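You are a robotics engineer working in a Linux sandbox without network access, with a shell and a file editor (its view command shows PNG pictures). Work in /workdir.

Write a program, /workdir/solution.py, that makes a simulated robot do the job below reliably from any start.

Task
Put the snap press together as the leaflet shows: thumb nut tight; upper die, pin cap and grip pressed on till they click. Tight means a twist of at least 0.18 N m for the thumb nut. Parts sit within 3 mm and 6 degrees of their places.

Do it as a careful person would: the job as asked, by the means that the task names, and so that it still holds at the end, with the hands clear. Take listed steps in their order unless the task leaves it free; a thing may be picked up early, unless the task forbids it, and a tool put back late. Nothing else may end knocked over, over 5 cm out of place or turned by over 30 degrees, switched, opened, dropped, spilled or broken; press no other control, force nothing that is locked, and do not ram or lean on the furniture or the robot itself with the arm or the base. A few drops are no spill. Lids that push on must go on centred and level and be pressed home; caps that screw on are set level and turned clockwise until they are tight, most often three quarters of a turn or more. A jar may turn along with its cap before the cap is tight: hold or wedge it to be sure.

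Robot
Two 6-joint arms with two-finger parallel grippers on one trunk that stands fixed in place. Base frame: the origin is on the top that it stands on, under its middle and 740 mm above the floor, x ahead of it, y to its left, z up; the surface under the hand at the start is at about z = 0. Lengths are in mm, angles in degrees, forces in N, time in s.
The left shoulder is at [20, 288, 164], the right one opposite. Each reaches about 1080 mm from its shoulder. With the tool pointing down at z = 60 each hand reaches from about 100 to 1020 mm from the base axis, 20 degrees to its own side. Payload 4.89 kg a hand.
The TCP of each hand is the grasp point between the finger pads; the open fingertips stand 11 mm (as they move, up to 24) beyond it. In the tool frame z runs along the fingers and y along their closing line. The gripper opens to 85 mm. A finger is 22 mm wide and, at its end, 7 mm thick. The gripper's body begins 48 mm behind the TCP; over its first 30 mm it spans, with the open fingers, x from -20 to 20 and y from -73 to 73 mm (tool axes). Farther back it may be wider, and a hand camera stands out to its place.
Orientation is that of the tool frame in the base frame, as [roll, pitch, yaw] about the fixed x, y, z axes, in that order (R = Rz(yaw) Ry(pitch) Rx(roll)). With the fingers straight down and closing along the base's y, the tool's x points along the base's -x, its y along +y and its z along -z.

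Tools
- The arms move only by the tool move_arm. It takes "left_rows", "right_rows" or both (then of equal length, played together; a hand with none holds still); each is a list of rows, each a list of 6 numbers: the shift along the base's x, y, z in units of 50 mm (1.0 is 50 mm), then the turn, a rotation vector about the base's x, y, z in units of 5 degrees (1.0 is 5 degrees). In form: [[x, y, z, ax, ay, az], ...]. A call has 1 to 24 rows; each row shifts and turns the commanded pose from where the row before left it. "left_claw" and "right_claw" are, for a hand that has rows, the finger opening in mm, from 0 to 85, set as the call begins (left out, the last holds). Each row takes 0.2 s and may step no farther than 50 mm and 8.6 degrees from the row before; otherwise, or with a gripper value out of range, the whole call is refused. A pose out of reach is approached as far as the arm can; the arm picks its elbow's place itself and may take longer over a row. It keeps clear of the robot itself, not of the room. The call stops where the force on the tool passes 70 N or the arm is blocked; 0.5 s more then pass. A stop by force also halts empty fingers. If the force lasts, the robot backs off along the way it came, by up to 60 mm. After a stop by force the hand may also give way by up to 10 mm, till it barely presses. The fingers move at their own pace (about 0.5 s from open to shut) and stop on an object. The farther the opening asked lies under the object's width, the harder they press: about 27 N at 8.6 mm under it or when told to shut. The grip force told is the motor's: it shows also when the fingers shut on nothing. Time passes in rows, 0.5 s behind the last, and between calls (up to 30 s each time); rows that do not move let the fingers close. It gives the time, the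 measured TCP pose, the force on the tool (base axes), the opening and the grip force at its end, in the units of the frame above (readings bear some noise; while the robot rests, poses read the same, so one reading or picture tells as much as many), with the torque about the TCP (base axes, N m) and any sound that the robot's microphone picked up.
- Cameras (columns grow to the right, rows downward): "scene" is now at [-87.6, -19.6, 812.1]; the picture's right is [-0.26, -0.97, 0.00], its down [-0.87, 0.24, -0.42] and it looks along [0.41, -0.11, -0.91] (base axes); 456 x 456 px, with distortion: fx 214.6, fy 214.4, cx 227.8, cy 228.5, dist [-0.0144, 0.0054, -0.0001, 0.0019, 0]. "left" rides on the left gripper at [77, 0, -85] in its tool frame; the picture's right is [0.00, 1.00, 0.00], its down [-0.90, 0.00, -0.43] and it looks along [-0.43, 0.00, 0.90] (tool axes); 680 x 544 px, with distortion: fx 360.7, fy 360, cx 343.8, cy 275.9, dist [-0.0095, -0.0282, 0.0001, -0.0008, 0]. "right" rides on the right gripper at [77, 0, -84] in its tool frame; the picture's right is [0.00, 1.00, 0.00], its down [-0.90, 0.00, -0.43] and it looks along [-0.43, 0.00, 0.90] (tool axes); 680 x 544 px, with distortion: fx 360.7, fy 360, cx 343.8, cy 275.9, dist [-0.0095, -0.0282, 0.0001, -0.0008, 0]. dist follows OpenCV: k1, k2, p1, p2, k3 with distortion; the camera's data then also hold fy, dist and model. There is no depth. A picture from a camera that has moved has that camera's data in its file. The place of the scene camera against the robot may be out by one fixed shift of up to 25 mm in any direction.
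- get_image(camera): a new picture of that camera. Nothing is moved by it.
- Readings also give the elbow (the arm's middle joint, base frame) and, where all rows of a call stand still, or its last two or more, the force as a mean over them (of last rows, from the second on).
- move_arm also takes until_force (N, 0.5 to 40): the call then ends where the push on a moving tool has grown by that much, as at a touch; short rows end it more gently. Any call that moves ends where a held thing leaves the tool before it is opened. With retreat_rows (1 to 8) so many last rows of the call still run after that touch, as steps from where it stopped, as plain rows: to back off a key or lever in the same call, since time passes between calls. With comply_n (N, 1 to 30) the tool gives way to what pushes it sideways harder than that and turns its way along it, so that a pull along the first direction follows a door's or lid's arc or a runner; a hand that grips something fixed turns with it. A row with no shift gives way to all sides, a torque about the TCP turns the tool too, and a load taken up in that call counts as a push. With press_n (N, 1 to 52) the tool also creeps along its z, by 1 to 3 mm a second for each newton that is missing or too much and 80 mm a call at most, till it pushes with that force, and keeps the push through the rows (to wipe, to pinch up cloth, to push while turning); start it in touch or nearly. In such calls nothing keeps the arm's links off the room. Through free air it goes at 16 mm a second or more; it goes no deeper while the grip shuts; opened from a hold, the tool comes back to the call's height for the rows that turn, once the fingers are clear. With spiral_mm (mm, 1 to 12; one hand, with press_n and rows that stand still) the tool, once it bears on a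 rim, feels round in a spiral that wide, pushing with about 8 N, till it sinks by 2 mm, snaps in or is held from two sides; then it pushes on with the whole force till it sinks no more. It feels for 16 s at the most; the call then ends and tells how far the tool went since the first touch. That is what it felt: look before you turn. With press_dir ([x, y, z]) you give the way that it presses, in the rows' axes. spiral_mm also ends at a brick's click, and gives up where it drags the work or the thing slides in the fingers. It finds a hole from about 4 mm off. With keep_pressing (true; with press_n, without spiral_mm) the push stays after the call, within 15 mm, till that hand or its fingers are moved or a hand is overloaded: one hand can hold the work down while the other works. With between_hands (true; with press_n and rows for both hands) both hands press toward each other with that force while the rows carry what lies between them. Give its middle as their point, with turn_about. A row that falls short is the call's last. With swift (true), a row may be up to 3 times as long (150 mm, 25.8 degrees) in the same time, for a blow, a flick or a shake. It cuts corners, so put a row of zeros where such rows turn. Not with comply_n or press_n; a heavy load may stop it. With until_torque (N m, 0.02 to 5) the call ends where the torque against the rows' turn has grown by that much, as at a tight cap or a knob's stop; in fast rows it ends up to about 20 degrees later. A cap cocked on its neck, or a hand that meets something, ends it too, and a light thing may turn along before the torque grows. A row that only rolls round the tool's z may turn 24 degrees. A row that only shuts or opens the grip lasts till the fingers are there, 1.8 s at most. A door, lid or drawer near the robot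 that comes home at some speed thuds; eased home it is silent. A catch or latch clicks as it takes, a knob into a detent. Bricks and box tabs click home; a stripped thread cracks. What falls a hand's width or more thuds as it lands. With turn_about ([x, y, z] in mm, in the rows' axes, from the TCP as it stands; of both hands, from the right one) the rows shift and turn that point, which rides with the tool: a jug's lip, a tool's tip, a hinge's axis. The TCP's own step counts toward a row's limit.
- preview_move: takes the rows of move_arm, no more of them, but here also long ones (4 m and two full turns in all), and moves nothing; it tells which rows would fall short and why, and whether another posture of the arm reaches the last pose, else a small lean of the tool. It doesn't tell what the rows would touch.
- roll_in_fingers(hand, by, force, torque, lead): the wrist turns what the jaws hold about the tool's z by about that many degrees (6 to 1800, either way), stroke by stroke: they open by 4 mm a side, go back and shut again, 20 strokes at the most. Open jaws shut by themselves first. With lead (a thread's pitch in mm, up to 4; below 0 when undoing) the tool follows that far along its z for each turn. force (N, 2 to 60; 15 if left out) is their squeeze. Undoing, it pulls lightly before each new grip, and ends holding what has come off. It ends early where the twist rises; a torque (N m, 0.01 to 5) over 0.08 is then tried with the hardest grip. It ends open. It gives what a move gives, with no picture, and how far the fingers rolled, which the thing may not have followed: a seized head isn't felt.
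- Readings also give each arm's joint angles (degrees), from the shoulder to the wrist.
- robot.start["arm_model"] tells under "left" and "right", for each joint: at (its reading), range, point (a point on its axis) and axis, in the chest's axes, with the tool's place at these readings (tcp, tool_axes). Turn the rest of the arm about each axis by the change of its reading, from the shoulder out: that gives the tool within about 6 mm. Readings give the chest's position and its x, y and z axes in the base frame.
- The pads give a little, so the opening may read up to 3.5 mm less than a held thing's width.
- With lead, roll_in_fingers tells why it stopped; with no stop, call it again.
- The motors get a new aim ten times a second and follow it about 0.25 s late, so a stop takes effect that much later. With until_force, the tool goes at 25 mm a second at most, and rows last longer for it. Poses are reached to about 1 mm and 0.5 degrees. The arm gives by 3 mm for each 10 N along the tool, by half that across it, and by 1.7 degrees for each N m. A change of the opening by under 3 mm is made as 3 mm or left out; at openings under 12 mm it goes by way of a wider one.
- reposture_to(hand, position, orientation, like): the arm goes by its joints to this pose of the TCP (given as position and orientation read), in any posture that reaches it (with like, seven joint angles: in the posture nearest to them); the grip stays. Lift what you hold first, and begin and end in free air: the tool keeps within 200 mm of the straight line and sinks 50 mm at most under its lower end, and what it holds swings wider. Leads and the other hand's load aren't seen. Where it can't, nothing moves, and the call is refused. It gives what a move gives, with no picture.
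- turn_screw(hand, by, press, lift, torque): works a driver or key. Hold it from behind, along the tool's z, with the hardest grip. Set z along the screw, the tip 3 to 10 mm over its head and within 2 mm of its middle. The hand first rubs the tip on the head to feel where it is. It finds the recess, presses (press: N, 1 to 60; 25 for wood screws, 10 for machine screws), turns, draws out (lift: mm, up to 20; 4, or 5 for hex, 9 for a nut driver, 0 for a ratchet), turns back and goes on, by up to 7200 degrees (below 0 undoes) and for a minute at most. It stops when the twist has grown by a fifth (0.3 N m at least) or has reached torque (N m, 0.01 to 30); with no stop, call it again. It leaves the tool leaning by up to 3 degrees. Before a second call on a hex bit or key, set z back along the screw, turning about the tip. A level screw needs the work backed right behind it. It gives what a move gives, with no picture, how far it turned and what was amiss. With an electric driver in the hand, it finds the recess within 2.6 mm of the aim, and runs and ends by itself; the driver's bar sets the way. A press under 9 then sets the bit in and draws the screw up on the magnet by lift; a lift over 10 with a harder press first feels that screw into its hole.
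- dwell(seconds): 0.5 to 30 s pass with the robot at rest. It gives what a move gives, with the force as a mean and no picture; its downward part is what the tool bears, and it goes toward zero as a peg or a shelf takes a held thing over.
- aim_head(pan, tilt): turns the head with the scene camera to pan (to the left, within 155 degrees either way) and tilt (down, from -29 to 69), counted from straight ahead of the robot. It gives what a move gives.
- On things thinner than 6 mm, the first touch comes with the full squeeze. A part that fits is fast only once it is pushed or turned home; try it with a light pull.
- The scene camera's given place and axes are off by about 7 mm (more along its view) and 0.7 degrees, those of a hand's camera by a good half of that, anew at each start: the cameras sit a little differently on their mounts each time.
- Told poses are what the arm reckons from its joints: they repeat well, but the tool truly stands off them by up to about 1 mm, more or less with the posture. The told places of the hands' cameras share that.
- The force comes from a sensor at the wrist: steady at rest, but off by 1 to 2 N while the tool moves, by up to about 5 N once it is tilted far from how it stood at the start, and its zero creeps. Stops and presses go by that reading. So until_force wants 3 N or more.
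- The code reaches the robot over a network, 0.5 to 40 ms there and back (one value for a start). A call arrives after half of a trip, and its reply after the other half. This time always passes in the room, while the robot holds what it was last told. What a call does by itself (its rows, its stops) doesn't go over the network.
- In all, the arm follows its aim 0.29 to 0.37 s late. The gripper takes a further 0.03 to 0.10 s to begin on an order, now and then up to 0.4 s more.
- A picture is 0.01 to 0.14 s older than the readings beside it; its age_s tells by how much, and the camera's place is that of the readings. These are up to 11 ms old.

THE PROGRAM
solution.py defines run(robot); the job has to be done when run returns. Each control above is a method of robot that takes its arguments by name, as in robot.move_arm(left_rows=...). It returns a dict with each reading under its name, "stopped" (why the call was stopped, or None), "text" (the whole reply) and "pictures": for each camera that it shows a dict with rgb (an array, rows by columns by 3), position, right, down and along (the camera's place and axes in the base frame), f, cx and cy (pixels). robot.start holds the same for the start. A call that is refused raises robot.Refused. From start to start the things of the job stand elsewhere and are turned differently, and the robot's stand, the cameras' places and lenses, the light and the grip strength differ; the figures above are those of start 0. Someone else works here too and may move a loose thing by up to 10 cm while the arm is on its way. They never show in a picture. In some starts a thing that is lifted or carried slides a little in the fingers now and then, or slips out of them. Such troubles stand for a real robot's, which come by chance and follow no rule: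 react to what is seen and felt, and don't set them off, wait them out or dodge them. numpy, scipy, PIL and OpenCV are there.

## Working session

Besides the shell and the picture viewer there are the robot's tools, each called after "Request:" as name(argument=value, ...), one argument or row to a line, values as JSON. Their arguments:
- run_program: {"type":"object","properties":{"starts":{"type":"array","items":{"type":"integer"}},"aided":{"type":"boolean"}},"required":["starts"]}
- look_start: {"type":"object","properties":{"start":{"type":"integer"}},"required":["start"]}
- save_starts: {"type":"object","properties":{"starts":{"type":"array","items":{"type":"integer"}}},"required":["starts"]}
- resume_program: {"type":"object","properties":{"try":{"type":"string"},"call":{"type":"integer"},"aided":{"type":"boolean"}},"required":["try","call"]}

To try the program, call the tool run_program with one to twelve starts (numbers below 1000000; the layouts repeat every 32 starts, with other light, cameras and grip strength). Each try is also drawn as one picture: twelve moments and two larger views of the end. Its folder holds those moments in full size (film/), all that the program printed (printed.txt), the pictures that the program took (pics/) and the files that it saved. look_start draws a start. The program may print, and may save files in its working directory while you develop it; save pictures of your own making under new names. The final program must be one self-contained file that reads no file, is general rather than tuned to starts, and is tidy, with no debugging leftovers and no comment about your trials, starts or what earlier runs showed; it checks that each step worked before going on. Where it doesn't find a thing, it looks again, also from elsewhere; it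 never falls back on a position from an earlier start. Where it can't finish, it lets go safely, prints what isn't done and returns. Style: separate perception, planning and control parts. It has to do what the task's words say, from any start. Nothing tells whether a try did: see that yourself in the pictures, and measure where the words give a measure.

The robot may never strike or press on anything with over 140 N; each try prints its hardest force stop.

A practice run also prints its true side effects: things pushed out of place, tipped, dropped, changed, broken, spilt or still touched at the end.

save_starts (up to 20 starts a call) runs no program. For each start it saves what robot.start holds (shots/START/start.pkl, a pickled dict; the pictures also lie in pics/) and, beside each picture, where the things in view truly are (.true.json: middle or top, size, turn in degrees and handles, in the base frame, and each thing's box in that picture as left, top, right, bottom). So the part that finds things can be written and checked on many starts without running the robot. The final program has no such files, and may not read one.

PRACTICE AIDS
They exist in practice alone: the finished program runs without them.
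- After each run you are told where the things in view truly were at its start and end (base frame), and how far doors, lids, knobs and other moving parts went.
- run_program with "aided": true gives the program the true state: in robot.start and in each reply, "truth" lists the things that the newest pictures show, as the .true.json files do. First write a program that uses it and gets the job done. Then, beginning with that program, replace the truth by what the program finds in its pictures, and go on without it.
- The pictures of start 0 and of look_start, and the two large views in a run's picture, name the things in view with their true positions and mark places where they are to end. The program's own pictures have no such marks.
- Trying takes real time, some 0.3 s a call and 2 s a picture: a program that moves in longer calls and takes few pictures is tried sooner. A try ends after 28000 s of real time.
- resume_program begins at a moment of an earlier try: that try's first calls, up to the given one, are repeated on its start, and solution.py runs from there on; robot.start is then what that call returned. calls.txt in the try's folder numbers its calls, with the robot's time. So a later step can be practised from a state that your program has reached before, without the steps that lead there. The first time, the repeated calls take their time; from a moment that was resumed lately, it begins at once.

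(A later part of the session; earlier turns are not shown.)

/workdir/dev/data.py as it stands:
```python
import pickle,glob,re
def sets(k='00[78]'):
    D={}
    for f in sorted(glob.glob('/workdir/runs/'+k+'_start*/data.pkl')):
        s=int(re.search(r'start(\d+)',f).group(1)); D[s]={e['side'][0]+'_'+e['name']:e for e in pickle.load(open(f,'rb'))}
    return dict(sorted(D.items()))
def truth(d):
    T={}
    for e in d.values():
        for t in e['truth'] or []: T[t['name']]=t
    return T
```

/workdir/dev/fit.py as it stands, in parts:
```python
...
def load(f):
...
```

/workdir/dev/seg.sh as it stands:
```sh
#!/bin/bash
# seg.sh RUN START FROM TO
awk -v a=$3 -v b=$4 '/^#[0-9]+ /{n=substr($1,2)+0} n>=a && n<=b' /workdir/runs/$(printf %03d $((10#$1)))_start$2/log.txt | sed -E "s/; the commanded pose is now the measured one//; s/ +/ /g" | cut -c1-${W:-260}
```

```bash
cd /workdir; cat dev/lib.py; for f in /tmp/t35.py /tmp/t42.py /tmp/t50.py /tmp/t63.py; do echo "### $f"; cat $f; done; ls runs | tail -20
```

```text
import glob,sys,time,pickle,re,os
sys.path.insert(0,'/workdir/dev')
_src=''.join(open(f).read() for f in sorted(glob.glob('/workdir/src/[a-z]_*.py')))
open('/tmp/all.py','w').write(_src)
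exec(compile(_src,'/tmp/all.py','exec'))
from data import *
from PIL import Image
np.set_printoptions(precision=2,suppress=True,linewidth=160)
ALL={**MODELS,'press':PRESS,'press board':PRESS_BOARD,'small board':SMALL_BOARD,'lever board':LEVER_BOARD,'leaflet':LEAFLET}
def mkviews(d):
    cams={'left':Camera(),'right':Camera()}; V={}
    for n,e in d.items():
        v=View(e['picture'],cams[e['side']],[Thing('hand',hand_model(round(e['opening']),False),e['pose'])],Thing('pads',pad_model(e['opening']),e['pose'])); v.tool=e['pose']; v.name=n; v.opening=e['opening']; V[n]=v
    return cams,V
def rundir(k): return glob.glob(f'/workdir/runs/{k}*')[0]
class Run:
    """shots of a dev run: view(n) and things(n)"""
    def __init__(s,k):
        s.dir=rundir(k); s.shots={e['n']:e for e in pickle.load(open(s.dir+'/shots.pkl','rb'))}
        s.cams={}
        for e in s.shots.values():
            c=s.cams.setdefault(e['side'],Camera()); c.pose=e['cam']; c.cast=e['cast']
        import json
        s.files={}; fs=sorted(glob.glob(s.dir+'/pics/*.png'),key=lambda f:int(os.path.basename(f).split('_')[0]))
        pos={f:np.array(json.load(open(f[:-4]+'.json'))['position']) for f in fs}; last=-1
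        for n,e in sorted(s.shots.items()):
            for k in range(last+1,len(fs)):
                if e['side'] in os.path.basename(fs[k]) and np.abs(pos[fs[k]]-e['picture']['position']).max()<.06 and not os.path.basename(fs[k]).startswith('000'): s.files[n]=fs[k]; last=k; break
    def view(s,n):
        e=s.shots[n]; pic=dict(e['picture'],rgb=np.array(Image.open(s.files[n]).convert('RGB')))
        p,o=e['hands'][e['side']]
        v=View(pic,s.cams[e['side']],[Thing(d,hand_model(round(q[1]),d!=e['side']),q[0]) for d,q in e['hands'].items()],Thing('pads',pad_model(o),p)); v.n=n; v.side=e['side']; v.tool=p; return v
    def things(s,n): return {k:Thing(k,ALL[k],p) for k,p in s.shots[n]['things'].items()}
    def truth(s,n): return {t['name']:t for t in s.shots[n]['truth'] or []}
def six(p): return np.r_[p[:3,3],rotation_vector(p)]
def tile(v,things,others=None,size=300,pad=10,label='',focus=None):
    others=others or Solids(); P=[]
    for t in things: P.append(v.outline(t,Solids.union([others]+[o.solids for o in things if o is not t]))[1])
    uv=np.vstack(P); f=v.project(carry(focus.pose,np.vstack(focus.model.hulls))) if focus else uv
    if not len(f): return np.zeros((size,size,3),np.uint8)
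    c=(f.min(0)+f.max(0))/2; S=size/((f.max(0)-f.min(0)).max()+2*pad)
    M=np.array([[S,0,size/2-S*c[0]],[0,S,size/2-S*c[1]]])
    im=cv2.warpAffine((255*np.clip(v.image,0,1)**.75).astype(np.uint8),M,(size,size),flags=cv2.INTER_CUBIC)
    for q in uv:
        x,y=np.round(M[:,:2]@q+M[:,2]).astype(int)
        if 0<x<size and 0<y<size: im[y-1:y+1,x-1:x+1]=(255,0,255)
    cv2.putText(im,label,(3,14),0,.45,(0,255,255)); return im
def sheet(ims,out,cols):
    ims=list(ims)
    while len(ims)%cols: ims.append(np.zeros_like(ims[0]))
    Image.fromarray(np.vstack([np.hstack(ims[i:i+cols]) for i in range(0,len(ims),cols)])).save(out)
def dsc(P): return f'h{math.degrees(math.atan2(P[1,2],P[0,2])):.0f} t{angle_between(P[:3,2],-UP):.0f} cam{"up" if P[2,0]>=0 else "dn"}'
class FakeHand:
    def __init__(s,side,pose,opening): s.side,s.pose,s.opening,s.load,s.held=side,pose,opening,None,SAME
    def carrying(s,p): return p@inverse(s.held)
def shop_of(path,openings=(85,85)):
    st=pickle.load(open(path,'rb')); s=Workshop.__new__(Workshop)
    s.things={n:Thing(n,ALL[n],p) for n,p in st['things'].items()}; s.clutter=Solids(st['clutter']); vars(s).update(st['shop'])
    s.hands={}
    for (d,q),o in zip(st['hands'].items(),openings):
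        h=s.hands[d]=FakeHand(d,q['aim'],o); h.held=q['held']; h.load=s.things.get(q['load'])
        if h.load: h.handle=PARTS[h.load.name].handles[q.get('handle') or 0]; h.opening=h.handle.width
    s.mounted=[n for n in s.mounted if n in PARTS]
    j=Assembly(s); vars(j).update(st['job']); return j,s
def tune(build,params,name,pose,V,known,free=(2,2,0,0,0,0),steps=(.6,.3,.15),rounds=2):
    """coordinate search of model dims on mean fit residual"""
    def score(p):
        t=Thing(name,build(*p),pose)
        for v in V: v.pose=SAME; v.refresh()
        seen=sightings(t,V,known); fit(seen,[(t,free)]+[(v,(.3,.3,.3,.05,.05,.05)) for v in V],(3,2,2))
        tot=n=0
        for v,_,o in seen:
            _,px,nr=v.outline(t,o)
            if len(px)>3:
                off,q=v.match(t,px,nr,2.5); tot+=(q*np.exp(-(off/.7)**2)).sum(); n+=len(px)
        return tot/n,t
    p=list(params); best,t=score(p)
    for st in steps:
        for k in list(range(len(p)))*rounds:
            for sg in(1,-1):
                q=list(p); q[k]+=sg*st; s,u=score(q)
                if s>best: best,p,t=s,q,u; break
    print(name,np.round(p,2),round(best,3),six(t.pose)); return t
### /tmp/t35.py
exec(open('/workdir/dev/lib.py').read())
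def plan(job,shop,name):
    t=time.time(); th=shop.things[name]; pl=job.place_of(name)
    try:
        side,h,g,goal=job.next_move(th,pl); tip=carry(inverse(h.frame)@g,(0,0,24))
        print(f'{name} {th.centre} ax{th.pose[:3,2]}: {side} w{h.width} to {"seat" if goal is pl else goal.host.name+str(goal.pose[:3,3])} tip r{np.hypot(*tip[:2]):.1f} h{tip[2]:.1f} pick {dsc(th.pose@g)} set {dsc(goal.pose@g)} {time.time()-t:.0f}s',flush=True)
    except Trouble as e: print(name,e,f'{time.time()-t:.0f}s',flush=True)
if __name__=='__main__':
  for f,n in(('038_start0/state47','edge guide'),('038_start4/state46','edge guide'),('038_start1/state40','edge guide'),('038_start7/state275','guide bushing'),('038_start6/state96','thumb nut'),('038_start6/state446','upper die')):
    plan(*shop_of(f'/workdir/runs/{f}.pkl'),n)
### /tmp/t42.py
exec(open('/workdir/dev/lib.py').read())
TN={'press':'press frame','small board':'small parts board','leaflet':'press leaflet'}
def stock(run,names=None):
    R=Run(run); st=min(glob.glob(R.dir+'/state*.pkl'),key=lambda f:int(re.findall(r'state(\d+)',f)[0])); n0=int(re.findall(r'state(\d+)',st)[0])
    V=[R.view(n) for n in sorted(R.shots) if n<=n0]; T={}
    for n in sorted(R.shots):
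        if n<=n0: T.update(R.truth(n))
    job,shop=shop_of(st); y0=shop.press.pose[1,3]
    known=[t for t in shop.known if t.name in('press','press board','leaflet','small board','lever board') or t.name in HOMES]
    for name in sorted(PARTS,key=lambda n:-MODELS[n].radius):
        if name in HOMES: continue
        t=time.time(); res=search(Thing(name,MODELS[name],SAME),V,known,((150,490),(y0-500,y0+450),(8,44)))
        m,th=res[0]; known.append(th); nxt=[round(x[0],2) for x in varied(res,3,1)[1:]]
        print(run,name,f'{m:.2f}',nxt,'err',th.centre-T[name]['centre'],f"tilt {angle_between(th.pose[:3,2],UP):.0f}/{T[name]['tilt']} {time.time()-t:.0f}s",flush=True)
        if names and name==names: break
if __name__=='__main__':
    for r in sys.argv[2:]: stock(r,sys.argv[1] if sys.argv[1]!='-' else None)
### /tmp/t50.py
exec(open('/tmp/t35.py').read().split("if __name__")[0])
def allplans(run):
    L=open(f'/workdir/runs/{run}/log.txt').read().splitlines(); last=None
    for l in L:
        m=re.match(r'#(\d+) t\d+ == state (survey|.* done)',l)
        if m:
            job,shop=shop_of(f'/workdir/runs/{run}/state{m[1]}.pkl'); n=shop.next_part()
            if n and n in shop.things: plan(job,shop,n)
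if __name__=='__main__':
  for r in sys.argv[1:]: allplans(r)
### /tmp/t63.py
exec(open('/workdir/dev/lib.py').read())
def regauge(run,name,show=False):
    R=Run(run); L=open(R.dir+'/log.txt').read().splitlines(); T=[]
    for l in L:
        m=re.match(r'#(\d+) t\d+   gauge ([\d.]+) .* views (\d) .*\] '+name+' c\\[',l)
        if not m: continue
        n=int(m[1]); ns=[k for k in sorted(R.shots) if k<=n][-int(m[3]):]
        out=[]
        for mode in (0,1):
            V=[R.view(k) for k in ns]; TH=R.things(ns[-1]); known=list(TH.values()); press=TH['press']; thing=TH[name]; host=TH[PARTS[name].host]
            hp,op=R.shots[ns[-1]]['hands'][R.shots[ns[0]]['side']]
            p0=press.pose; pr=press.at(shift(*press.pose[:2, 3], 0) @ turn(0, 0, rotation_vector(press.pose)[2]))
            fit(sightings(pr,V,known),[(pr,(3,3,.7,.1,.1,1.5))]+[(v,BETWEEN_ARMS) for v in V[1:]],(10,6,4,3,2))
            mv=pr.pose@inverse(p0)
            for t in known:
                if t is not thing and (t is press or t.centre[2]>35 and np.linalg.norm((t.centre-press.centre)[:2])<110): t.pose=mv@t.pose
            pinch=hp@shift(0,0,fingertip(op)-8); thing.pose=slid(thing,pinch,V,known)
            seen=sightings(press,V,known)+sightings(thing,V,known); fr=[(thing,IN_FINGERS,pinch)]+[(v,BETWEEN_ARMS) for v in V[1:]]
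            if host is not press: seen+=sightings(host,V,known); fr.append((host,(.7,.7,.7,1,1,0 if host.model.is_round else 1)))
            focus=(host.pose@shift(*PARTS[name].seat[:3,2]*PARTS[name].lead)@PARTS[name].seat)[:3,3]
            if mode: fit(seen,fr+[(press,(1,1,.5,.05,.05,.5))],(6,4,3,2,2),focus)
            else: fit(seen,fr,(6,4,3,2,2))
            rel=inverse(host.pose@PARTS[name].seat)@thing.pose
            tr=R.truth(ns[-1]); 
            out.append(f'{six(rel)[:3]} {six(rel)[3:] if not thing.model.is_round else rel[:2,2]*57.3} s{sharpness(sightings(thing,V,known)):.2f}/{sharpness(sightings(press,V,known)):.2f}')
            if show: T+=[tile(v,[thing,press],label=f'{v.n} m{mode}',focus=Thing('f',MODELS['guide bushing'],shift(*focus-(0,0,22))),pad=25,size=400) for v in V]
        nxt=[x for x in L if 'slide left' in x and int(x[1:].split()[0])>n][:1]
        print(run,n,' || '.join(out),nxt and nxt[0].split('left')[1][:7],flush=True)
    return T
if __name__=='__main__':
    for s in sys.argv[2:]: regauge('040_start'+s,sys.argv[1])
038_start3
038_start4
038_start6
038_start7
039_start64
039_start71
040_start64
040_start67
040_start68
040_start70
040_start75
040_start76
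040_start82
040_start85
040_start87
040_start92
040_start94
040_start95
041_start64
042_start64
```

```bash
cd /workdir; grep -h VERDICT runs/040_*/log.txt | cut -c1-330; W=280 dev/seg.sh 40 87 640 760 | head -60
```

```text
#532 t1146 VERDICT press [329.0, -121.0, 98.0] -89.0 {'guide': 1.3, 'b nut': 0.4, 'r die': 243.3, 'shing': 31.0, 'pring': 242.0, 'ram': 339.2, 'lever': 282.3, 't pin': 288.3, 'n cap': 380.4, ' grip': 327.0}
#499 t1062 VERDICT press [329.0, 30.0, 98.0] -90.0 {'guide': 1.4, 'b nut': 0.3, 'r die': 250.1, 'shing': 393.6, 'pring': 238.6, 'ram': 338.4, 'lever': 292.6, 't pin': 290.8, 'n cap': 355.1, ' grip': 338.3}
#679 t1286 VERDICT press [329.0, 30.0, 98.0] -90.0 {'guide': 0.0, 'b nut': 0.3, 'r die': 1.0, 'shing': 0.4, 'pring': 0.0, 'ram': 1.0, 'lever': 1.5, 't pin': 0.5, 'n cap': 0.5, ' grip': 1.0}
#594 t1139 VERDICT press [330.0, -20.0, 98.0] -90.0 {'guide': 0.0, 'b nut': 5.7, 'r die': 250.3, 'shing': 405.1, 'pring': 281.2, 'ram': 338.2, 'lever': 281.0, 't pin': 285.3, 'n cap': 436.0, ' grip': 340.6}
#522 t1221 VERDICT press [330.0, -70.0, 98.0] -90.0 {'guide': 306.7, 'b nut': 238.4, 'r die': 250.3, 'shing': 404.5, 'pring': 235.9, 'ram': 338.2, 'lever': 287.7, 't pin': 291.0, 'n cap': 390.5, ' grip': 211.7}
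#806 t1565 VERDICT press [329.0, 30.0, 98.0] -90.0 {'guide': 1.0, 'b nut': 1.0, 'r die': 1.0, 'shing': 1.1, 'pring': 1.0, 'ram': 1.4, 'lever': 2.1, 't pin': 0.5, 'n cap': 0.5, ' grip': 5.1}
#791 t1456 VERDICT press [329.0, 29.0, 98.0] -90.0 {'guide': 1.0, 'b nut': 0.3, 'r die': 1.0, 'shing': 1.1, 'pring': 0.0, 'ram': 1.0, 'lever': 2.5, 't pin': 1.1, 'n cap': 1.1, ' grip': 4.0}
#745 t1348 VERDICT press [328.0, -121.0, 98.0] -90.0 {'guide': 1.0, 'b nut': 1.0, 'r die': 0.0, 'shing': 0.4, 'pring': 1.0, 'ram': 1.0, 'lever': 2.1, 't pin': 0.5, 'n cap': 0.5, ' grip': 4.1}
#700 t1404 VERDICT press [329.0, 30.0, 98.0] -90.0 {'guide': 0.0, 'b nut': 0.3, 'r die': 1.4, 'shing': 1.1, 'pring': 1.0, 'ram': 1.4, 'lever': 331.2, 't pin': 288.3, 'n cap': 361.7, ' grip': 288.3}
#104 t198 VERDICT press [330.0, -20.0, 98.0] -90.0 {'guide': 140.0, 'b nut': 335.6, 'r die': 250.1, 'shing': 283.1, 'pring': 252.4, 'ram': 346.6, 'lever': 281.0, 't pin': 285.3, 'n cap': 392.6, ' grip': 371.2}
#753 t1387 VERDICT press [329.0, 30.0, 98.0] -90.0 {'guide': 0.0, 'b nut': 0.3, 'r die': 1.0, 'shing': 1.1, 'pring': 1.0, 'ram': 1.0, 'lever': 1.1, 't pin': 0.5, 'n cap': 0.5, ' grip': 2.0}
#694 t1287 VERDICT press [329.0, 30.0, 98.0] -90.0 {'guide': 0.0, 'b nut': 0.3, 'r die': 1.4, 'shing': 0.4, 'pring': 0.0, 'ram': 1.0, 'lever': 1.5, 't pin': 0.5, 'n cap': 0.5, ' grip': 0.0}
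#646 t1306 press [0.28, 0.63, 0.59] [331.47 30.8 -0.41 -0.02 0.01 -0.34] [329.0, 30.0, 98.0]
#646 t1306 gauge 0.46 h-75 t2 camup views 3 d[-0.16 -0.17 0.3 ] r[-0.18 -0.38 -0.01] slack [0. 0. 0.] [ 0.15 -0.82 -0.81] [-1.5 -0.39 0.44] press lever c[330.1 16.88 211.04] ax[ 0. -0. 1.] err[ 0.1 24.88 -12.96] tilt 65 | host [0. 0. 0.]
#648 t1311 [move_arm] {'until_force': 6} r:p[331.1 8.2 228.2] F[ 0.1 0.4 -1.8] T[-0.01 -0.01 0. ] o14.1 g41.6 stop=stopped in row 6 (right hand): ASKED 
#648 t1311 slide left 24.34 F[ 0.1 0.4 -1.8] off [-0.28 0.25 24.34 0.36 0.15 0.19]
#650 t1314 [move_arm] {'until_force': 6} r:p[332.1 8.3 228.7] F[ 0.2 0.2 -2.2] T[-0.02 0.04 0.01] o14.1 g42.2 stop=stopped in row 5 (right hand): ASKED 
#650 t1314 slide left 24.38 F[ 0.2 0.2 -2.2] off [ 0.47 0.13 24.38 -0.15 -0.35 -0.29]
#654 t1320 [move_arm] {'until_force': 6} r:p[330.5 7.9 228.3] F[ 0.1 0.2 -1.9] T[0.01 0.01 0.01] o14.1 g41.9 stop=stopped in row 6 (right hand): ASKED 
#654 t1320 slide left 24.35 F[ 0.1 0.2 -1.9] off [-0.04 -0.1 24.35 0.26 0.05 0.3 ]
#656 t1324 [move_arm] {'until_force': 6} r:p[333.4 7.9 228.2] F[ 0.2 0.5 -2.1] T[-0.04 0.01 0. ] o14.1 g41.3 stop=stopped in row 6 (right hand): ASKED 
#656 t1324 slide left 24.25 F[ 0.2 0.5 -2.1] off [ 0.62 -0.09 24.25 0.26 0.05 -0.2 ]
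#658 t1327 [move_arm] {'until_force': 6} r:p[329.1 8.2 228.4] F[ 0.3 0.7 -1.1] T[ 0.02 0.01 -0.01] o14.1 g42.0 stop=stopped in row 6 (right hand): ASKED 
#658 t1327 slide left 24.08 F[ 0.3 0.7 -1.1] off [-0.08 0.02 24.08 -0.14 0.05 -0.2 ]
#659 t1328 TROUBLE press lever : the press lever doesn't go in @ ['step', 'mount', 'insert_lever'] l:[330. 101.3 222.6] h-90 t60 camup o85.1 F[-0.7 -3.5 0.9] r:[328.9 8.2 235. ] h-79 t2 camup o14.1 F[-0.3 0.7 -2.9]
#659 t1328 == state trouble
#665 t1335 press [0.61] [330.75 30.94 -0.37 -0.01 0.01 -0.46] [329.0, 30.0, 98.0]
#668 t1346 slide left -2.64 F[ 0.1 1. -2.4] off [-0.16 -0.72 -2.64 0.15 -0.26 0.2 ]
#677 t1360 search 0.55 press lever c[260.43 274.47 16.82] ax[0.05 0.02 1. ] err[-24.57 -1.53 -13.18] tilt 65 2s
#684 t1371 search 0.57 press lever c[261.53 275.08 15.1 ] ax[-0.01 -0.02 1. ] err[-23.47 -0.92 -14.9 ] tilt 65 2s
#684 t1371 plan left w13.8 to small board[229.77 242.86 19.3 ] tip r3.0 h84.3 pick h177 t9 camup 12s
#685 t1385 TROUBLE press lever : the right arm finds no free way @ ['step', 'mount', 'fetch', 'pick', 'travel', 'park', 'travel'] l:[369.8 245.5 137.2] h165 t40 camup o85.1 F[-0.4 -0.1 -1. ] r:[263.7 273. 79.9] h22 t2 camup o22.4 F[0. 0.3 0.2]
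#685 t1385 == state trouble
#687 t1388 TROUBLE : the right arm finds no free way @ ['review', 'look_round', 'sweep', 'park', 'travel'] l:[369.8 245.5 137.3] h165 t40 camup o85.1 F[-0.6 0. -1.2] r:[263.7 272.9 79.7] h22 t2 camup o22.4 F[0. 0.2 0.2]
#687 t1388 == state trouble
#692 t1396 press [0.61] [330.71 31.09 -0.27 -0. 0.01 -0.62] [329.0, 30.0, 98.0]
#699 t1404 search 0.58 press lever c[261.83 274.77 15.71] ax[0. 0.01 1. ] err[-23.17 -1.23 -14.29] tilt 65 2s
#699 t1404 plan left w13.8 to small board[304.71 278.71 21.44] tip r1.4 h94.9 pick h-175 t20 camup 11s
#699 t1404 TROUBLE press lever : the right arm finds no free way @ ['step', 'mount', 'fetch', 'pick', 'travel', 'park', 'travel'] l:[371.8 245.7 136.3] h165 t40 camup o85.1 F[-0.7 0.1 -1.6] r:[263.7 272.9 79.8] h22 t2 camup o22.4 F[-0.1 0.2 0. ]
#699 t1404 == state trouble
#699 t1404 MOUNTED 7
#700 t1404 VERDICT press [329.0, 30.0, 98.0] -90.0 {'guide': 0.0, 'b nut': 0.3, 'r die': 1.4, 'shing': 1.1, 'pring': 1.0, 'ram': 1.4, 'lever': 331.2, 't pin': 288.3, 'n cap': 361.7, ' grip': 288.3}
#700 t1404 tion.py", line 2187, in fetch
 self.pick(shop.hands[side], thing, handle, grasp, views, place.way_back(thing))
 ~~~~~~~~~^^^^^^^^^^^^^^^^^^^^^^^^^^^^^^^^^^^^^^^^^^^^^^^^^^^^^^^^^^^^^^^^^^^^^^
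 File "solution.py", line 2540, in g
 t0=time.process_time(); r=f(self,*a,**k)
 ~^^^^^^^^^^^^^
 File "solution.py", line 2140, in pick
 shop.travel(hand, thing.pose @ grasp, handle.width + PICK_PLAY)
 ~~~~~~~~~~~^^^^^^^^^^^^^^^^^^^^^^^^^^^^^^^^^^^^^^^^^^^^^^^^^^^^
 File "solution.py", line 1865, in travel
 self.park(other)
 ~~~~~~~~~^^^^^^^
 File "solution.py", line 1852, in park
 self.travel(hand, self.parking(hand), give_way=False)
 ~~~~~~~~~~~^^^^^^^^^^^^^^^^^^^^^^^^^^^^^^^^^^^^^^^^^^
 File "solution.py", line 1868, in travel
 raise Trouble(f"the {hand.side} arm finds no free way")
<run_path>.Trouble: the right arm finds no free way

#700 t1404 end
```

```bash
cd /workdir; for s in 76 82 85 68 94 95; do echo == $s; grep -E "inspect.*(lever grip|press lever|pin cap|pivot pin)|gauge.*lever grip" runs/040_start$s/log.txt | sed -E 's/ +/ /g' | cut -c1-330; done; python3 - <<'E'
import pickle
for s in (76,82,85,68):
    S=pickle.load(open(f'/workdir/runs/040_start{s}/shots.pkl','rb'))
    T={}
    for e in S[-4:]:
        T.update({t['name']:t for t in e['truth'] or []})
    for n in ('press frame','press lever','lever grip'): print(s,T[n])
E
```

```text
== 76
#648 t1236 inspect [0.54, 0.56] off [ 0.07 0.16 -0.79] press lever c[329.54 14.88 179.26] ax[ 0. -0.01 1. ] err[ 0.54 24.88 -12.74] tilt 65
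#689 t1302 inspect [0.42, 0.62] off [-0.26 0.48 -0.87] pivot pin c[327.86 58.3 179.36] ax[-1. -0.01 -0.01] err[ 0.86 -0.7 -0.64] tilt 90
#745 t1407 inspect [0.0, 0.45, 0.34] off [0.52 0.68 0.08] pin cap c[352.66 59.81 180.28] ax[1. 0.02 0.03] err[ 1.66 -1.19 0.28] tilt 90
#776 t1486 gauge 0.39 h-125 t18 camdn views 3 d[-2.38 0.65 2.18] r[-0.51 -2.04 0.52] slack [0. 0. 0.] [0.57 0.11 0.32] [-0.36 -0.36 0.15] lever grip c[ 332.1 -138.76 219.56] ax[ 0.01 -0.89 0.45] err[ 0.1 -2.76 -1.44] tilt 66 | host [ 0.43 29.8 179.94]
#801 t1555 inspect [0.48, 0.59] off [ 2.42 0.02 -1.26] lever grip c[334.08 -86.22 197.41] ax[ 0.06 -0.87 0.48] err[ 0.08 -1.22 -1.59] tilt 65
== 82
#616 t1128 inspect [0.51, 0.58] off [ 0.43 -0.07 -0.64] press lever c[328.85 14.22 179.96] ax[ 0. -0.01 1. ] err[ -0.15 25.22 -12.04] tilt 65
#656 t1200 inspect [0.48, 0.46] off [-0.7 -1.08 -0.94] pivot pin c[324.56 56.35 179.54] ax[-1. 0.02 -0. ] err[-2.44 -2.65 -0.46] tilt 90
#707 t1291 inspect [0.0, 0.51, 0.45] off [-0.17 0.59 0.34] pin cap c[349.71 59.02 179.54] ax[ 1. -0.02 0.03] err[-1.29 1.02 -0.46] tilt 90
#736 t1344 gauge 0.65 h-156 t10 camup views 3 d[-2.09 0.51 1.71] r[-0.16 -0.78 -0.15] slack [0. 0. 0.] [-0.17 -0.41 -0.98] [ 0.01 -0.35 -0. ] lever grip c[ 326.49 -133.09 219.48] ax[ 0.01 -0.92 0.4 ] err[-0.51 -0.09 -0.52] tilt 66 | host [ 1.15 28.91 179.72]
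#764 t1408 gauge 0.54 h-148 t11 camup views 3 d[ 0.41 -0.55 -0.16] r[0.28 0.2 0.53] slack [0. 0. 0.] [ 0.16 -0.65 0.45] [-1.18 -0.08 -1.03] lever grip c[ 332.76 -135.49 224.41] ax[ 0. -0.9 0.44] err[-0.24 0.51 -0.59] tilt 64 | host [ 0.11 30.79 179.75]
#785 t1446 inspect [0.56, 0.63] off [ 0.82 0.67 -0.06] lever grip c[333.09 -84.9 199.18] ax[ 0.02 -0.91 0.42] err[0.09 0.1 0.18] tilt 65
== 85
#592 t1076 inspect [0.57, 0.55] off [ 0.31 0.86 -0.88] press lever c[ 328.3 -134.15 179.73] ax[ 0. -0.01 1. ] err[ -0.7 25.85 -12.27] tilt 65
#631 t1136 inspect [0.47, 0.54] off [-1.08 -1.1 -1.39] pivot pin c[324.74 -93.76 179.6 ] ax[-1. 0. -0.] err[-1.26 -2.76 -0.4 ] tilt 90
#687 t1249 inspect [0.59, 0.0, 0.49] off [ 0.35 0.64 -0.11] pin cap c[351.87 -90.94 179.77] ax[ 1. -0.01 -0. ] err[ 0.87 1.06 -0.23] tilt 90
#719 t1306 gauge 0.64 h163 t27 camdn views 3 d[ 1.32 0.21 -0.02] r[-0.28 0.1 -0.39] slack [0. 0. 0.] [-0.39 -0.58 -0.35] [-0.04 -0.44 0.05] lever grip c[ 330.3 -286.3 220.81] ax[ 0.02 -0.91 0.42] err[-0.7 -0.3 -0.19] tilt 66 | host [ 0.78 30.12 180.36]
#740 t1339 inspect [0.67, 0.58] off [1.72 1.01 0.36] lever grip c[ 331.55 -235.27 198.86] ax[ 0.02 -0.91 0.42] err[-0.45 0.73 -0.14] tilt 65
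== 68
#500 t959 inspect [0.52, 0.61] off [ 0.4 -0.09 -0.75] press lever c[329.63 15.6 179.82] ax[ 0.01 -0.01 1. ] err[ 0.63 25.6 -12.18] tilt 65
#548 t1054 inspect [0.51, 0.51] off [-0.66 0.53 -1.04] pivot pin c[327.57 62.3 179.36] ax[-1. -0.01 0. ] err[ 0.57 2.3 -0.64] tilt 90
#609 t1155 inspect [0.0, 0.47, 0.43, 0.51] off [ 0.1 -0.16 0.81] pin cap c[353.38 61.42 179.03] ax[1. 0.01 0. ] err[ 1.38 0.42 -0.97] tilt 90
#638 t1215 gauge 0.72 h-116 t49 camup views 3 d[ 0.57 0.16 -0.51] r[-0.32 -0.15 0.77] slack [0. 0. 0.] [0.1 0.18 0.26] [ 0.28 -0.1 0.02] lever grip c[ 330.77 -134.14 221. ] ax[-0.01 -0.91 0.42] err[-0.23 0.86 1. ] tilt 65 | host [ 0.7 30. 180.14]
#662 t1258 inspect [0.65, 0.75] off [0.95 2.88 0.22] lever grip c[330.53 -83. 199.16] ax[ 0.01 -0.91 0.42] err[0.53 1. 0.16] tilt 65
== 94
#508 t947 inspect [0.53, 0.67] off [ 0.76 0.37 -0.69] press lever c[331.06 15.04 179.86] ax[-0.01 -0.01 1. ] err[ 1.06 25.04 -12.14] tilt 65
#550 t1021 inspect [0.42, 0.61] off [-0.15 0.88 -0.68] pivot pin c[328.51 59.27 179.87] ax[-1. -0.01 0.01] err[ 0.51 -0.73 -0.13] tilt 90
#627 t1160 inspect [0.0, 0.52, 0.45] off [-0.13 -0.29 1.1 ] pin cap c[351.25 60.2 179.67] ax[ 1. -0. 0.01] err[-0.75 0.2 -0.33] tilt 90
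#693 t1272 inspect [0.0, 0.59, 0.55] off [-0.48 -0.17 -0.54] pin cap c[352.09 59.35 179.85] ax[ 1. -0. 0.] err[ 0.09 -0.65 -0.15] tilt 90
#728 t1341 gauge 0.66 h-112 t26 camup views 3 d[-0.41 0.26 -0.41] r[ 0.21 -1.05 -1.6 ] slack [0. 0. 0.] [-0.57 -0.71 0.09] [-0.13 -0.1 0.88] lever grip c[ 331.85 -134.88 220.96] ax[ 0.02 -0.92 0.4 ] err[ 0.85 -1.88 -0.04] tilt 67 | host [ 0.52 30.38 180.22]
#748 t1377 inspect [0.66, 0.71] off [0.92 1.28 0.12] lever grip c[332.13 -85.65 198.26] ax[ 0. -0.91 0.42] err[ 1.13 -1.65 -0.74] tilt 65
== 95
#537 t1012 inspect [0.51, 0.6] off [-0.02 -0.11 -0.7 ] press lever c[329.24 15.36 180.21] ax[-0. -0. 1.] err[ 0.24 25.36 -11.79] tilt 65
#579 t1088 inspect [0.5, 0.56] off [-0.68 -0.21 -0.93] pivot pin c[326.59 59.6 179.62] ax[-1. 0. 0.] err[-1.41 -0.4 -0.38] tilt 90
#633 t1180 inspect [0.0, 0.52, 0.49] off [-0.33 0.44 0.36] pin cap c[350.61 61.8 179.79] ax[ 1. -0.02 -0.01] err[-1.39 1.8 -0.21] tilt 90
#668 t1245 gauge 0.66 h-106 t37 camup views 3 d[-1.19 0.23 -0.82] r[-0.03 0.14 0.22] slack [0. 0. 0.] [ 0.49 -0.11 -0.36] [ 0.11 -0.29 -0.03] lever grip c[ 329.8 -131.52 221.75] ax[ 0. -0.9 0.43] err[-0.2 0.48 0.75] tilt 65 | host [ -0.16 29.87 180.22]
#688 t1276 inspect [0.65, 0.71] off [-0.26 2.11 0.07] lever grip c[328.44 -83.26 199.22] ax[ 0. -0.9 0.43] err[-0.56 0.74 0.22] tilt 65
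76 {'name': 'press frame', 'centre': [329.0, 30.0, 98.0], 'size': [220.0, 190.0, 196.0], 'yaw': -90.0, 'tilt': 0, 'foot_top_z': [0.0, 196.0]}
76 {'name': 'press lever', 'centre': [331.0, -9.0, 192.0], 'size': [69.0, 14.0, 172.0], 'yaw': -88.0, 'tilt': 65, 'foot_top_z': [124.0, 259.0]}
76 {'name': 'lever grip', 'centre': [334.0, -85.0, 199.0], 'size': [25.0, 25.0, 72.0], 'yaw': -34.0, 'tilt': 65, 'foot_top_z': [168.0, 230.0]}
82 {'name': 'press frame', 'centre': [329.0, 29.0, 98.0], 'size': [220.0, 190.0, 196.0], 'yaw': -90.0, 'tilt': 0, 'foot_top_z': [0.0, 196.0]}
82 {'name': 'press lever', 'centre': [331.0, -9.0, 192.0], 'size': [69.0, 14.0, 172.0], 'yaw': -88.0, 'tilt': 65, 'foot_top_z': [124.0, 259.0]}
82 {'name': 'lever grip', 'centre': [333.0, -85.0, 199.0], 'size': [25.0, 25.0, 72.0], 'yaw': 121.0, 'tilt': 65, 'foot_top_z': [170.0, 228.0]}
85 {'name': 'press frame', 'centre': [328.0, -121.0, 98.0], 'size': [220.0, 190.0, 196.0], 'yaw': -90.0, 'tilt': 0, 'foot_top_z': [0.0, 196.0]}
85 {'name': 'press lever', 'centre': [330.0, -160.0, 192.0], 'size': [69.0, 14.0, 172.0], 'yaw': -89.0, 'tilt': 65, 'foot_top_z': [124.0, 259.0]}
85 {'name': 'lever grip', 'centre': [332.0, -236.0, 199.0], 'size': [25.0, 25.0, 72.0], 'yaw': 19.0, 'tilt': 65, 'foot_top_z': [168.0, 230.0]}
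68 {'name': 'press frame', 'centre': [329.0, 30.0, 98.0], 'size': [220.0, 190.0, 196.0], 'yaw': -90.0, 'tilt': 0, 'foot_top_z': [0.0, 196.0]}
68 {'name': 'press lever', 'centre': [329.0, -8.0, 192.0], 'size': [69.0, 14.0, 172.0], 'yaw': -90.0, 'tilt': 65, 'foot_top_z': [124.0, 259.0]}
68 {'name': 'lever grip', 'centre': [330.0, -84.0, 199.0], 'size': [25.0, 25.0, 72.0], 'yaw': 48.0, 'tilt': 65, 'foot_top_z': [169.0, 229.0]}
```

```bash
cd /workdir; W=260 dev/seg.sh 40 75 40 140 | head -50; echo; W=260 dev/seg.sh 40 92 40 110 | head -30
```

```text
#40 t54 calib 0.62 press c[329.91 -58.12 106.65] ax[ 0. -0. 1.] err[-0.09 11.88 8.65] tilt 0 [-0.35 -1.01 3.29 0. 0.36 0.13] [ 0.74 3.43 -5.18 0.04 -0.04 -0.24]
#40 t54 search 0.69 leaflet c[ 546.9 -266.21 131.41] ax[0. 0. 1.] err[-24.1 0.79 -1.59] tilt 0 5s
#40 t54 search 0.74 small board c[329.34 175.99 14.85] ax[0. 0. 1.] err[-0.66 0.99 -0.15] tilt 0 10s
#40 t54 search 0.65 lever board c[ 343.37 -351.13 14.85] ax[ 0. -0. 1.] err[-0.63 1.87 -0.15] tilt 0 11s
#40 t54 search 0.56 edge guide c[ 374.89 -364.49 17.8 ] ax[ 0.69 -0.02 0.72] err[-4.11 1.51 -7.2 ] tilt 31 20s
#40 t54 search 0.72 lever grip c[ 308.93 -322.31 19.09] ax[-0.14 0.99 0. ] err[-0.07 0.69 -0.91] tilt 89 13s
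#40 t54 search 0.68 guide bushing c[258.77 280.63 19.24] ax[-0. -0. 1.] err[-0.23 0.63 0.24] tilt 0 7s
#40 t54 search 0.75 thumb nut c[238.88 171.62 15.56] ax[-0. -0. 1.] err[-0.12 0.62 -0.44] tilt 0 9s
#40 t54 search 0.71 pin cap c[ 263.73 -380.59 14.21] ax[ 0. -0. 1.] err[-0.27 1.41 -0.79] tilt 0 6s
#40 t54 search 0.69 return spring c[419.31 68.1 12.91] ax[ 0. -0. 1.] err[-0.69 1.1 -0.09] tilt 0 4s
#40 t54 == state survey
#46 t91 search 0.67 edge guide c[ 374.54 -364.36 17.76] ax[ 0.51 -0.01 0.86] err[-4.46 1.64 -7.24] tilt 31 4s
#46 t91 plan right w28.1 to small board[298.12 181.09 16.93] tip r7.6 h69.8 pick h-156 t1 camdn 36s
#49 t128 follow 0.55 d[ 0.57 -0.06 -0.55] edge guide c[ 375.11 -364.42 17.21] ax[ 0.51 -0.01 0.86] err[-3.89 1.58 -7.79] tilt 31
#55 t136 follow 0.44 d[ 0.12 -0.25 -0.03] edge guide c[ 375.24 -364.67 17.18] ax[ 0.51 -0.01 0.86] err[-3.76 1.33 -7.82] tilt 31
#62 t146 TROUBLE edge guide : the edge guide didn't come with the fingers @ ['step', 'mount', 'fetch', 'pick'] l:[500.3 359.6 399.5] h-90 t0 camup o85.2 F[ 0.5 -0.3 0.1] r:[ 377.3 -290.2 83.7] h-167 t1 camdn o36.0 F[-0.2 -0.1 -1. ]
#62 t146 == state trouble
#67 t152 press [0.65] [330.19 -69.4 0.33 0.05 0.01 0.05] [330.0, -70.0, 98.0]
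#73 t158 search 0.80 edge guide c[ 373.39 -364.38 22.65] ax[ 1. -0.01 -0.03] err[-7.61 1.62 -0.35] tilt 90 7s
#73 t158 plan none 22s
#73 t158 TROUBLE edge guide : there is no way to take the edge guide @ ['step', 'mount', 'fetch', 'next_move'] l:[311.9 10. 299.1] h-75 t20 camdn o85.2 F[-1. -0.9 0. ] r:[ 375. -457.6 92.4] h90 t40 camup o85.2 F[ 0.2 -0.1 -0.2]
#73 t158 == state trouble
#78 t191 press [0.66] [330.22 -69.35 0.39 0.05 0.01 0.07] [330.0, -70.0, 98.0]
#84 t197 search 0.71 edge guide c[ 373.56 -363.67 21.7 ] ax[ 1. -0.01 -0.02] err[-7.44 2.33 -1.3 ] tilt 90 7s
#84 t197 plan none 36s
#84 t197 plan none 24s
#84 t197 TROUBLE edge guide : there is no way to take the edge guide @ ['step', 'mount', 'fetch', 'next_move', 'next_move'] l:[311.9 10. 299.1] h-75 t20 camdn o85.2 F[-0.9 -1. -0.4] r:[ 365.5 -335.9 139.4] h-76 t25 camdn o85.2 F[-0.6 -0.2 -1.1]
#84 t197 == state trouble
#119 t278 press [0.71, 0.63, 0.76, 0.66, 0.62, 0.75] [330.33 -69.32 0.33 0.03 -0. 0.03] [330.0, -70.0, 98.0]
#119 t278 search 0.72 leaflet c[ 547.8 -266.45 131.41] ax[0. 0. 1.] err[-23.2 0.55 -1.59] tilt 0 2s
#119 t278 search 0.73 small board c[330.02 175.91 14.85] ax[0. 0. 1.] err[ 0.02 0.91 -0.15] tilt 0 6s
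#119 t278 search 0.70 lever board c[ 343.63 -351.58 14.85] ax[-0. -0. 1.] err[-0.37 0.42 -0.15] tilt 0 12s
#119 t278 search 0.52 edge guide c[481.63 250.74 1.22] ax[-0. 0.01 1. ] err[100.63 616.74 -21.78] tilt 90 15s
#119 t278 search 0.73 lever grip c[ 309.14 -322.39 19.5 ] ax[-0.14 0.99 0.01] err[ 0.14 0.61 -0.5 ] tilt 89 9s
#119 t278 search 0.69 guide bushing c[258.41 280.41 19.72] ax[-0. -0. 1.] err[-0.59 0.41 0.72] tilt 0 4s
#119 t278 search 0.72 thumb nut c[239.08 171.53 15.2 ] ax[ 0. -0. 1.] err[ 0.08 0.53 -0.8 ] tilt 0 6s
#119 t278 search 0.71 pin cap c[ 263.84 -380.77 14.36] ax[-0. -0. 1.] err[-0.16 1.23 -0.64] tilt 0 5s
#119 t278 search 0.69 return spring c[419.83 67.94 12.53] ax[ 0. -0. 1.] err[-0.17 0.94 -0.47] tilt 0 6s
#124 t314 press [0.63] [330.22 -69.56 0.37 0.04 -0. 0.03] [330.0, -70.0, 98.0]
#130 t322 search 0.50 edge guide c[481.66 249.26 0.46] ax[ 0.16 -0. 0.99] err[100.66 615.26 -22.54] tilt 90 7s
#136 t334 search 0.47 edge guide c[481.28 249.23 0.03] ax[ 0.2 -0.01 0.98] err[100.28 615.23 -22.97] tilt 90 6s
#136 t334 search 0.40 edge guide c[481.4 249.23 0.14] ax[ 0.2 -0. 0.98] err[100.4 615.23 -22.86] tilt 90 24s

#40 t52 calib 0.55 press c[330.41 -8.78 106.65] ax[ 0. -0. 1.] err[ 0.41 11.22 8.65] tilt 0 [ 2.1 3.54 -0.97 -0.69 -0.07 -0.42] [ 1.65 -2.26 -8.22 -0.29 0.29 -0.05]
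#40 t52 search 0.70 leaflet c[ 591.95 -178.6 131.41] ax[ 0. -0. 1.] err[-22.05 1.4 -1.59] tilt 0 5s
#40 t52 search 0.71 small board c[327.66 231.67 14.85] ax[ 0. -0. 1.] err[ 0.66 1.67 -0.15] tilt 0 9s
#40 t52 search 0.57 lever board c[ 341.9 -294.91 14.85] ax[-0. 0. 1.] err[ 1.9 0.09 -0.15] tilt 0 11s
#40 t52 search 0.71 edge guide c[ 342.27 -300.57 18.39] ax[-0.02 0. 1. ] err[ 2.27 -0.57 -10.61] tilt 0 16s
#40 t52 search 0.57 lever grip c[ 254.17 -445.56 11.77] ax[-0.8 0.61 0.01] err[ 2.17 -0.56 -0.23] tilt 89 12s
#40 t52 search 0.60 guide bushing c[342.18 213.72 26.89] ax[-0. -0. 1.] err[ 1.18 1.72 -0.11] tilt 0 8s
#40 t52 search 0.63 thumb nut c[255.55 320.65 11.84] ax[0.21 0.55 0.81] err[0.55 1.65 1.84] tilt 33 9s
#40 t52 search 0.63 pin cap c[ 296.78 -340.9 13.66] ax[ 0. -0. 1.] err[ 1.78 0.1 -1.34] tilt 0 5s
#40 t52 search 0.54 return spring c[428.87 134.38 9.78] ax[ 0.11 -0.99 0.05] err[ 0.87 1.38 -0.22] tilt 90 4s
#40 t52 == state survey
#46 t89 search 0.75 edge guide c[ 339.95 -299.89 19.84] ax[-0.03 -0. 1. ] err[-0.05 0.11 -9.16] tilt 0 4s
#46 t89 plan right w29.7 to seat tip r8.2 h61.6 pick h-85 t20 camdn 3s
#50 t103 follow 0.57 d[ 1.92 -0.74 0.89] edge guide c[ 341.88 -300.64 20.73] ax[-0.03 -0. 1. ] err[ 1.88 -0.64 -8.27] tilt 0
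#53 t106 follow 0.63 d[ 0.25 -0.02 0.17] edge guide c[ 342.12 -300.66 20.9 ] ax[-0.02 -0. 1. ] err[ 2.12 -0.66 -8.1 ] tilt 0
#57 t112 picked edge guide opening 30.0 cpu 0s
#57 t112 == state picked edge guide
#69 t144 press [0.15, 0.62, 0.63] [330.01 -19.28 -0.03 0.03 0.01 0.07] [330.0, -20.0, 98.0]
#69 t144 slid search 9s [ 9.57 -0.62 4.79 2.56 36.14 -2.08]
#69 t144 gauge 0.35 h-178 t20 camdn views 3 d[36.53 -0.58 38.67] r[ 2.59 36.12 -2.09] slack [0. 0. 0.] [0.07 0.69 0.42] [ 0.21 -0.68 0.66] edge guide c[346.9 -16.86 7.12] ax[-0.58 -0.07 0.81] err[ 21.9 7.14 -51.88] tilt 4 | host [0. 0. 0.]
#69 t144 TROUBLE edge guide : the edge guide can't be lined up as it is held @ ['step', 'mount', 'line_up'] l:[261.1 -0.6 155.8] h-15 t45 camdn o85.2 F[ 1.8 0. -0.2] r:[400.8 -15.8 70.5] h-178 t20 camdn o31.9 F[ 0.3 -6.9 0.1]
#69 t144 == state trouble
#73 t161 [move_arm] {'until_force': 8.0} r:p[417.2 -14.2 147. ] F[ 2.6 -0.5 2.5] T[ 0.1 -0.03 -0.02] o30.0 g24.6 stop=stopped in row 7 (right hand): ASKED 
#78 t169 press [0.66] [331.19 -19.03 0.05 0.06 -0.04 0.13] [330.0, -20.0, 98.0]
#78 t169 TROUBLE edge guide : there is no room to lay the edge guide down @ ['step', 'mount', 'fetch', 'lay_down'] l:[280. 41.6 298.8] h-46 t20 camdn o85.2 F[ 0.7 0.1 -1. ] r:[419.8 -14.4 144.1] h179 t19 camdn o30.0 F[-0.1 -1.3 -1.5]
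#78 t169 == state trouble
#84 t178 press [0.68] [330.85 -19.32 0.16 0.07 -0.03 0.08] [330.0, -20.0, 98.0]
#84 t178 TROUBLE edge guide : there is no room to lay the edge guide down @ ['step', 'mount', 'fetch', 'lay_down'] l:[281.3 41.7 298.8] h-45 t20 camdn o85.2 F[ 0.8 0.1 -0.8] r:[489.3 -15.8 193.6] h179 t19 camdn o30.0 F[-1.2 -0.6 -0.2]
#84 t178 == state trouble
#86 t181 TROUBLE : there is no room to lay the edge guide down @ ['review', 'empty_hands', 'lay_down'] l:[281.3 41.7 298.8] h-45 t20 camdn o85.2 F[ 0.9 0.1 -1. ] r:[489.3 -15.8 193.6] h179 t19 camdn o30.0 F[-1.1 -0.8 -0.4]
```

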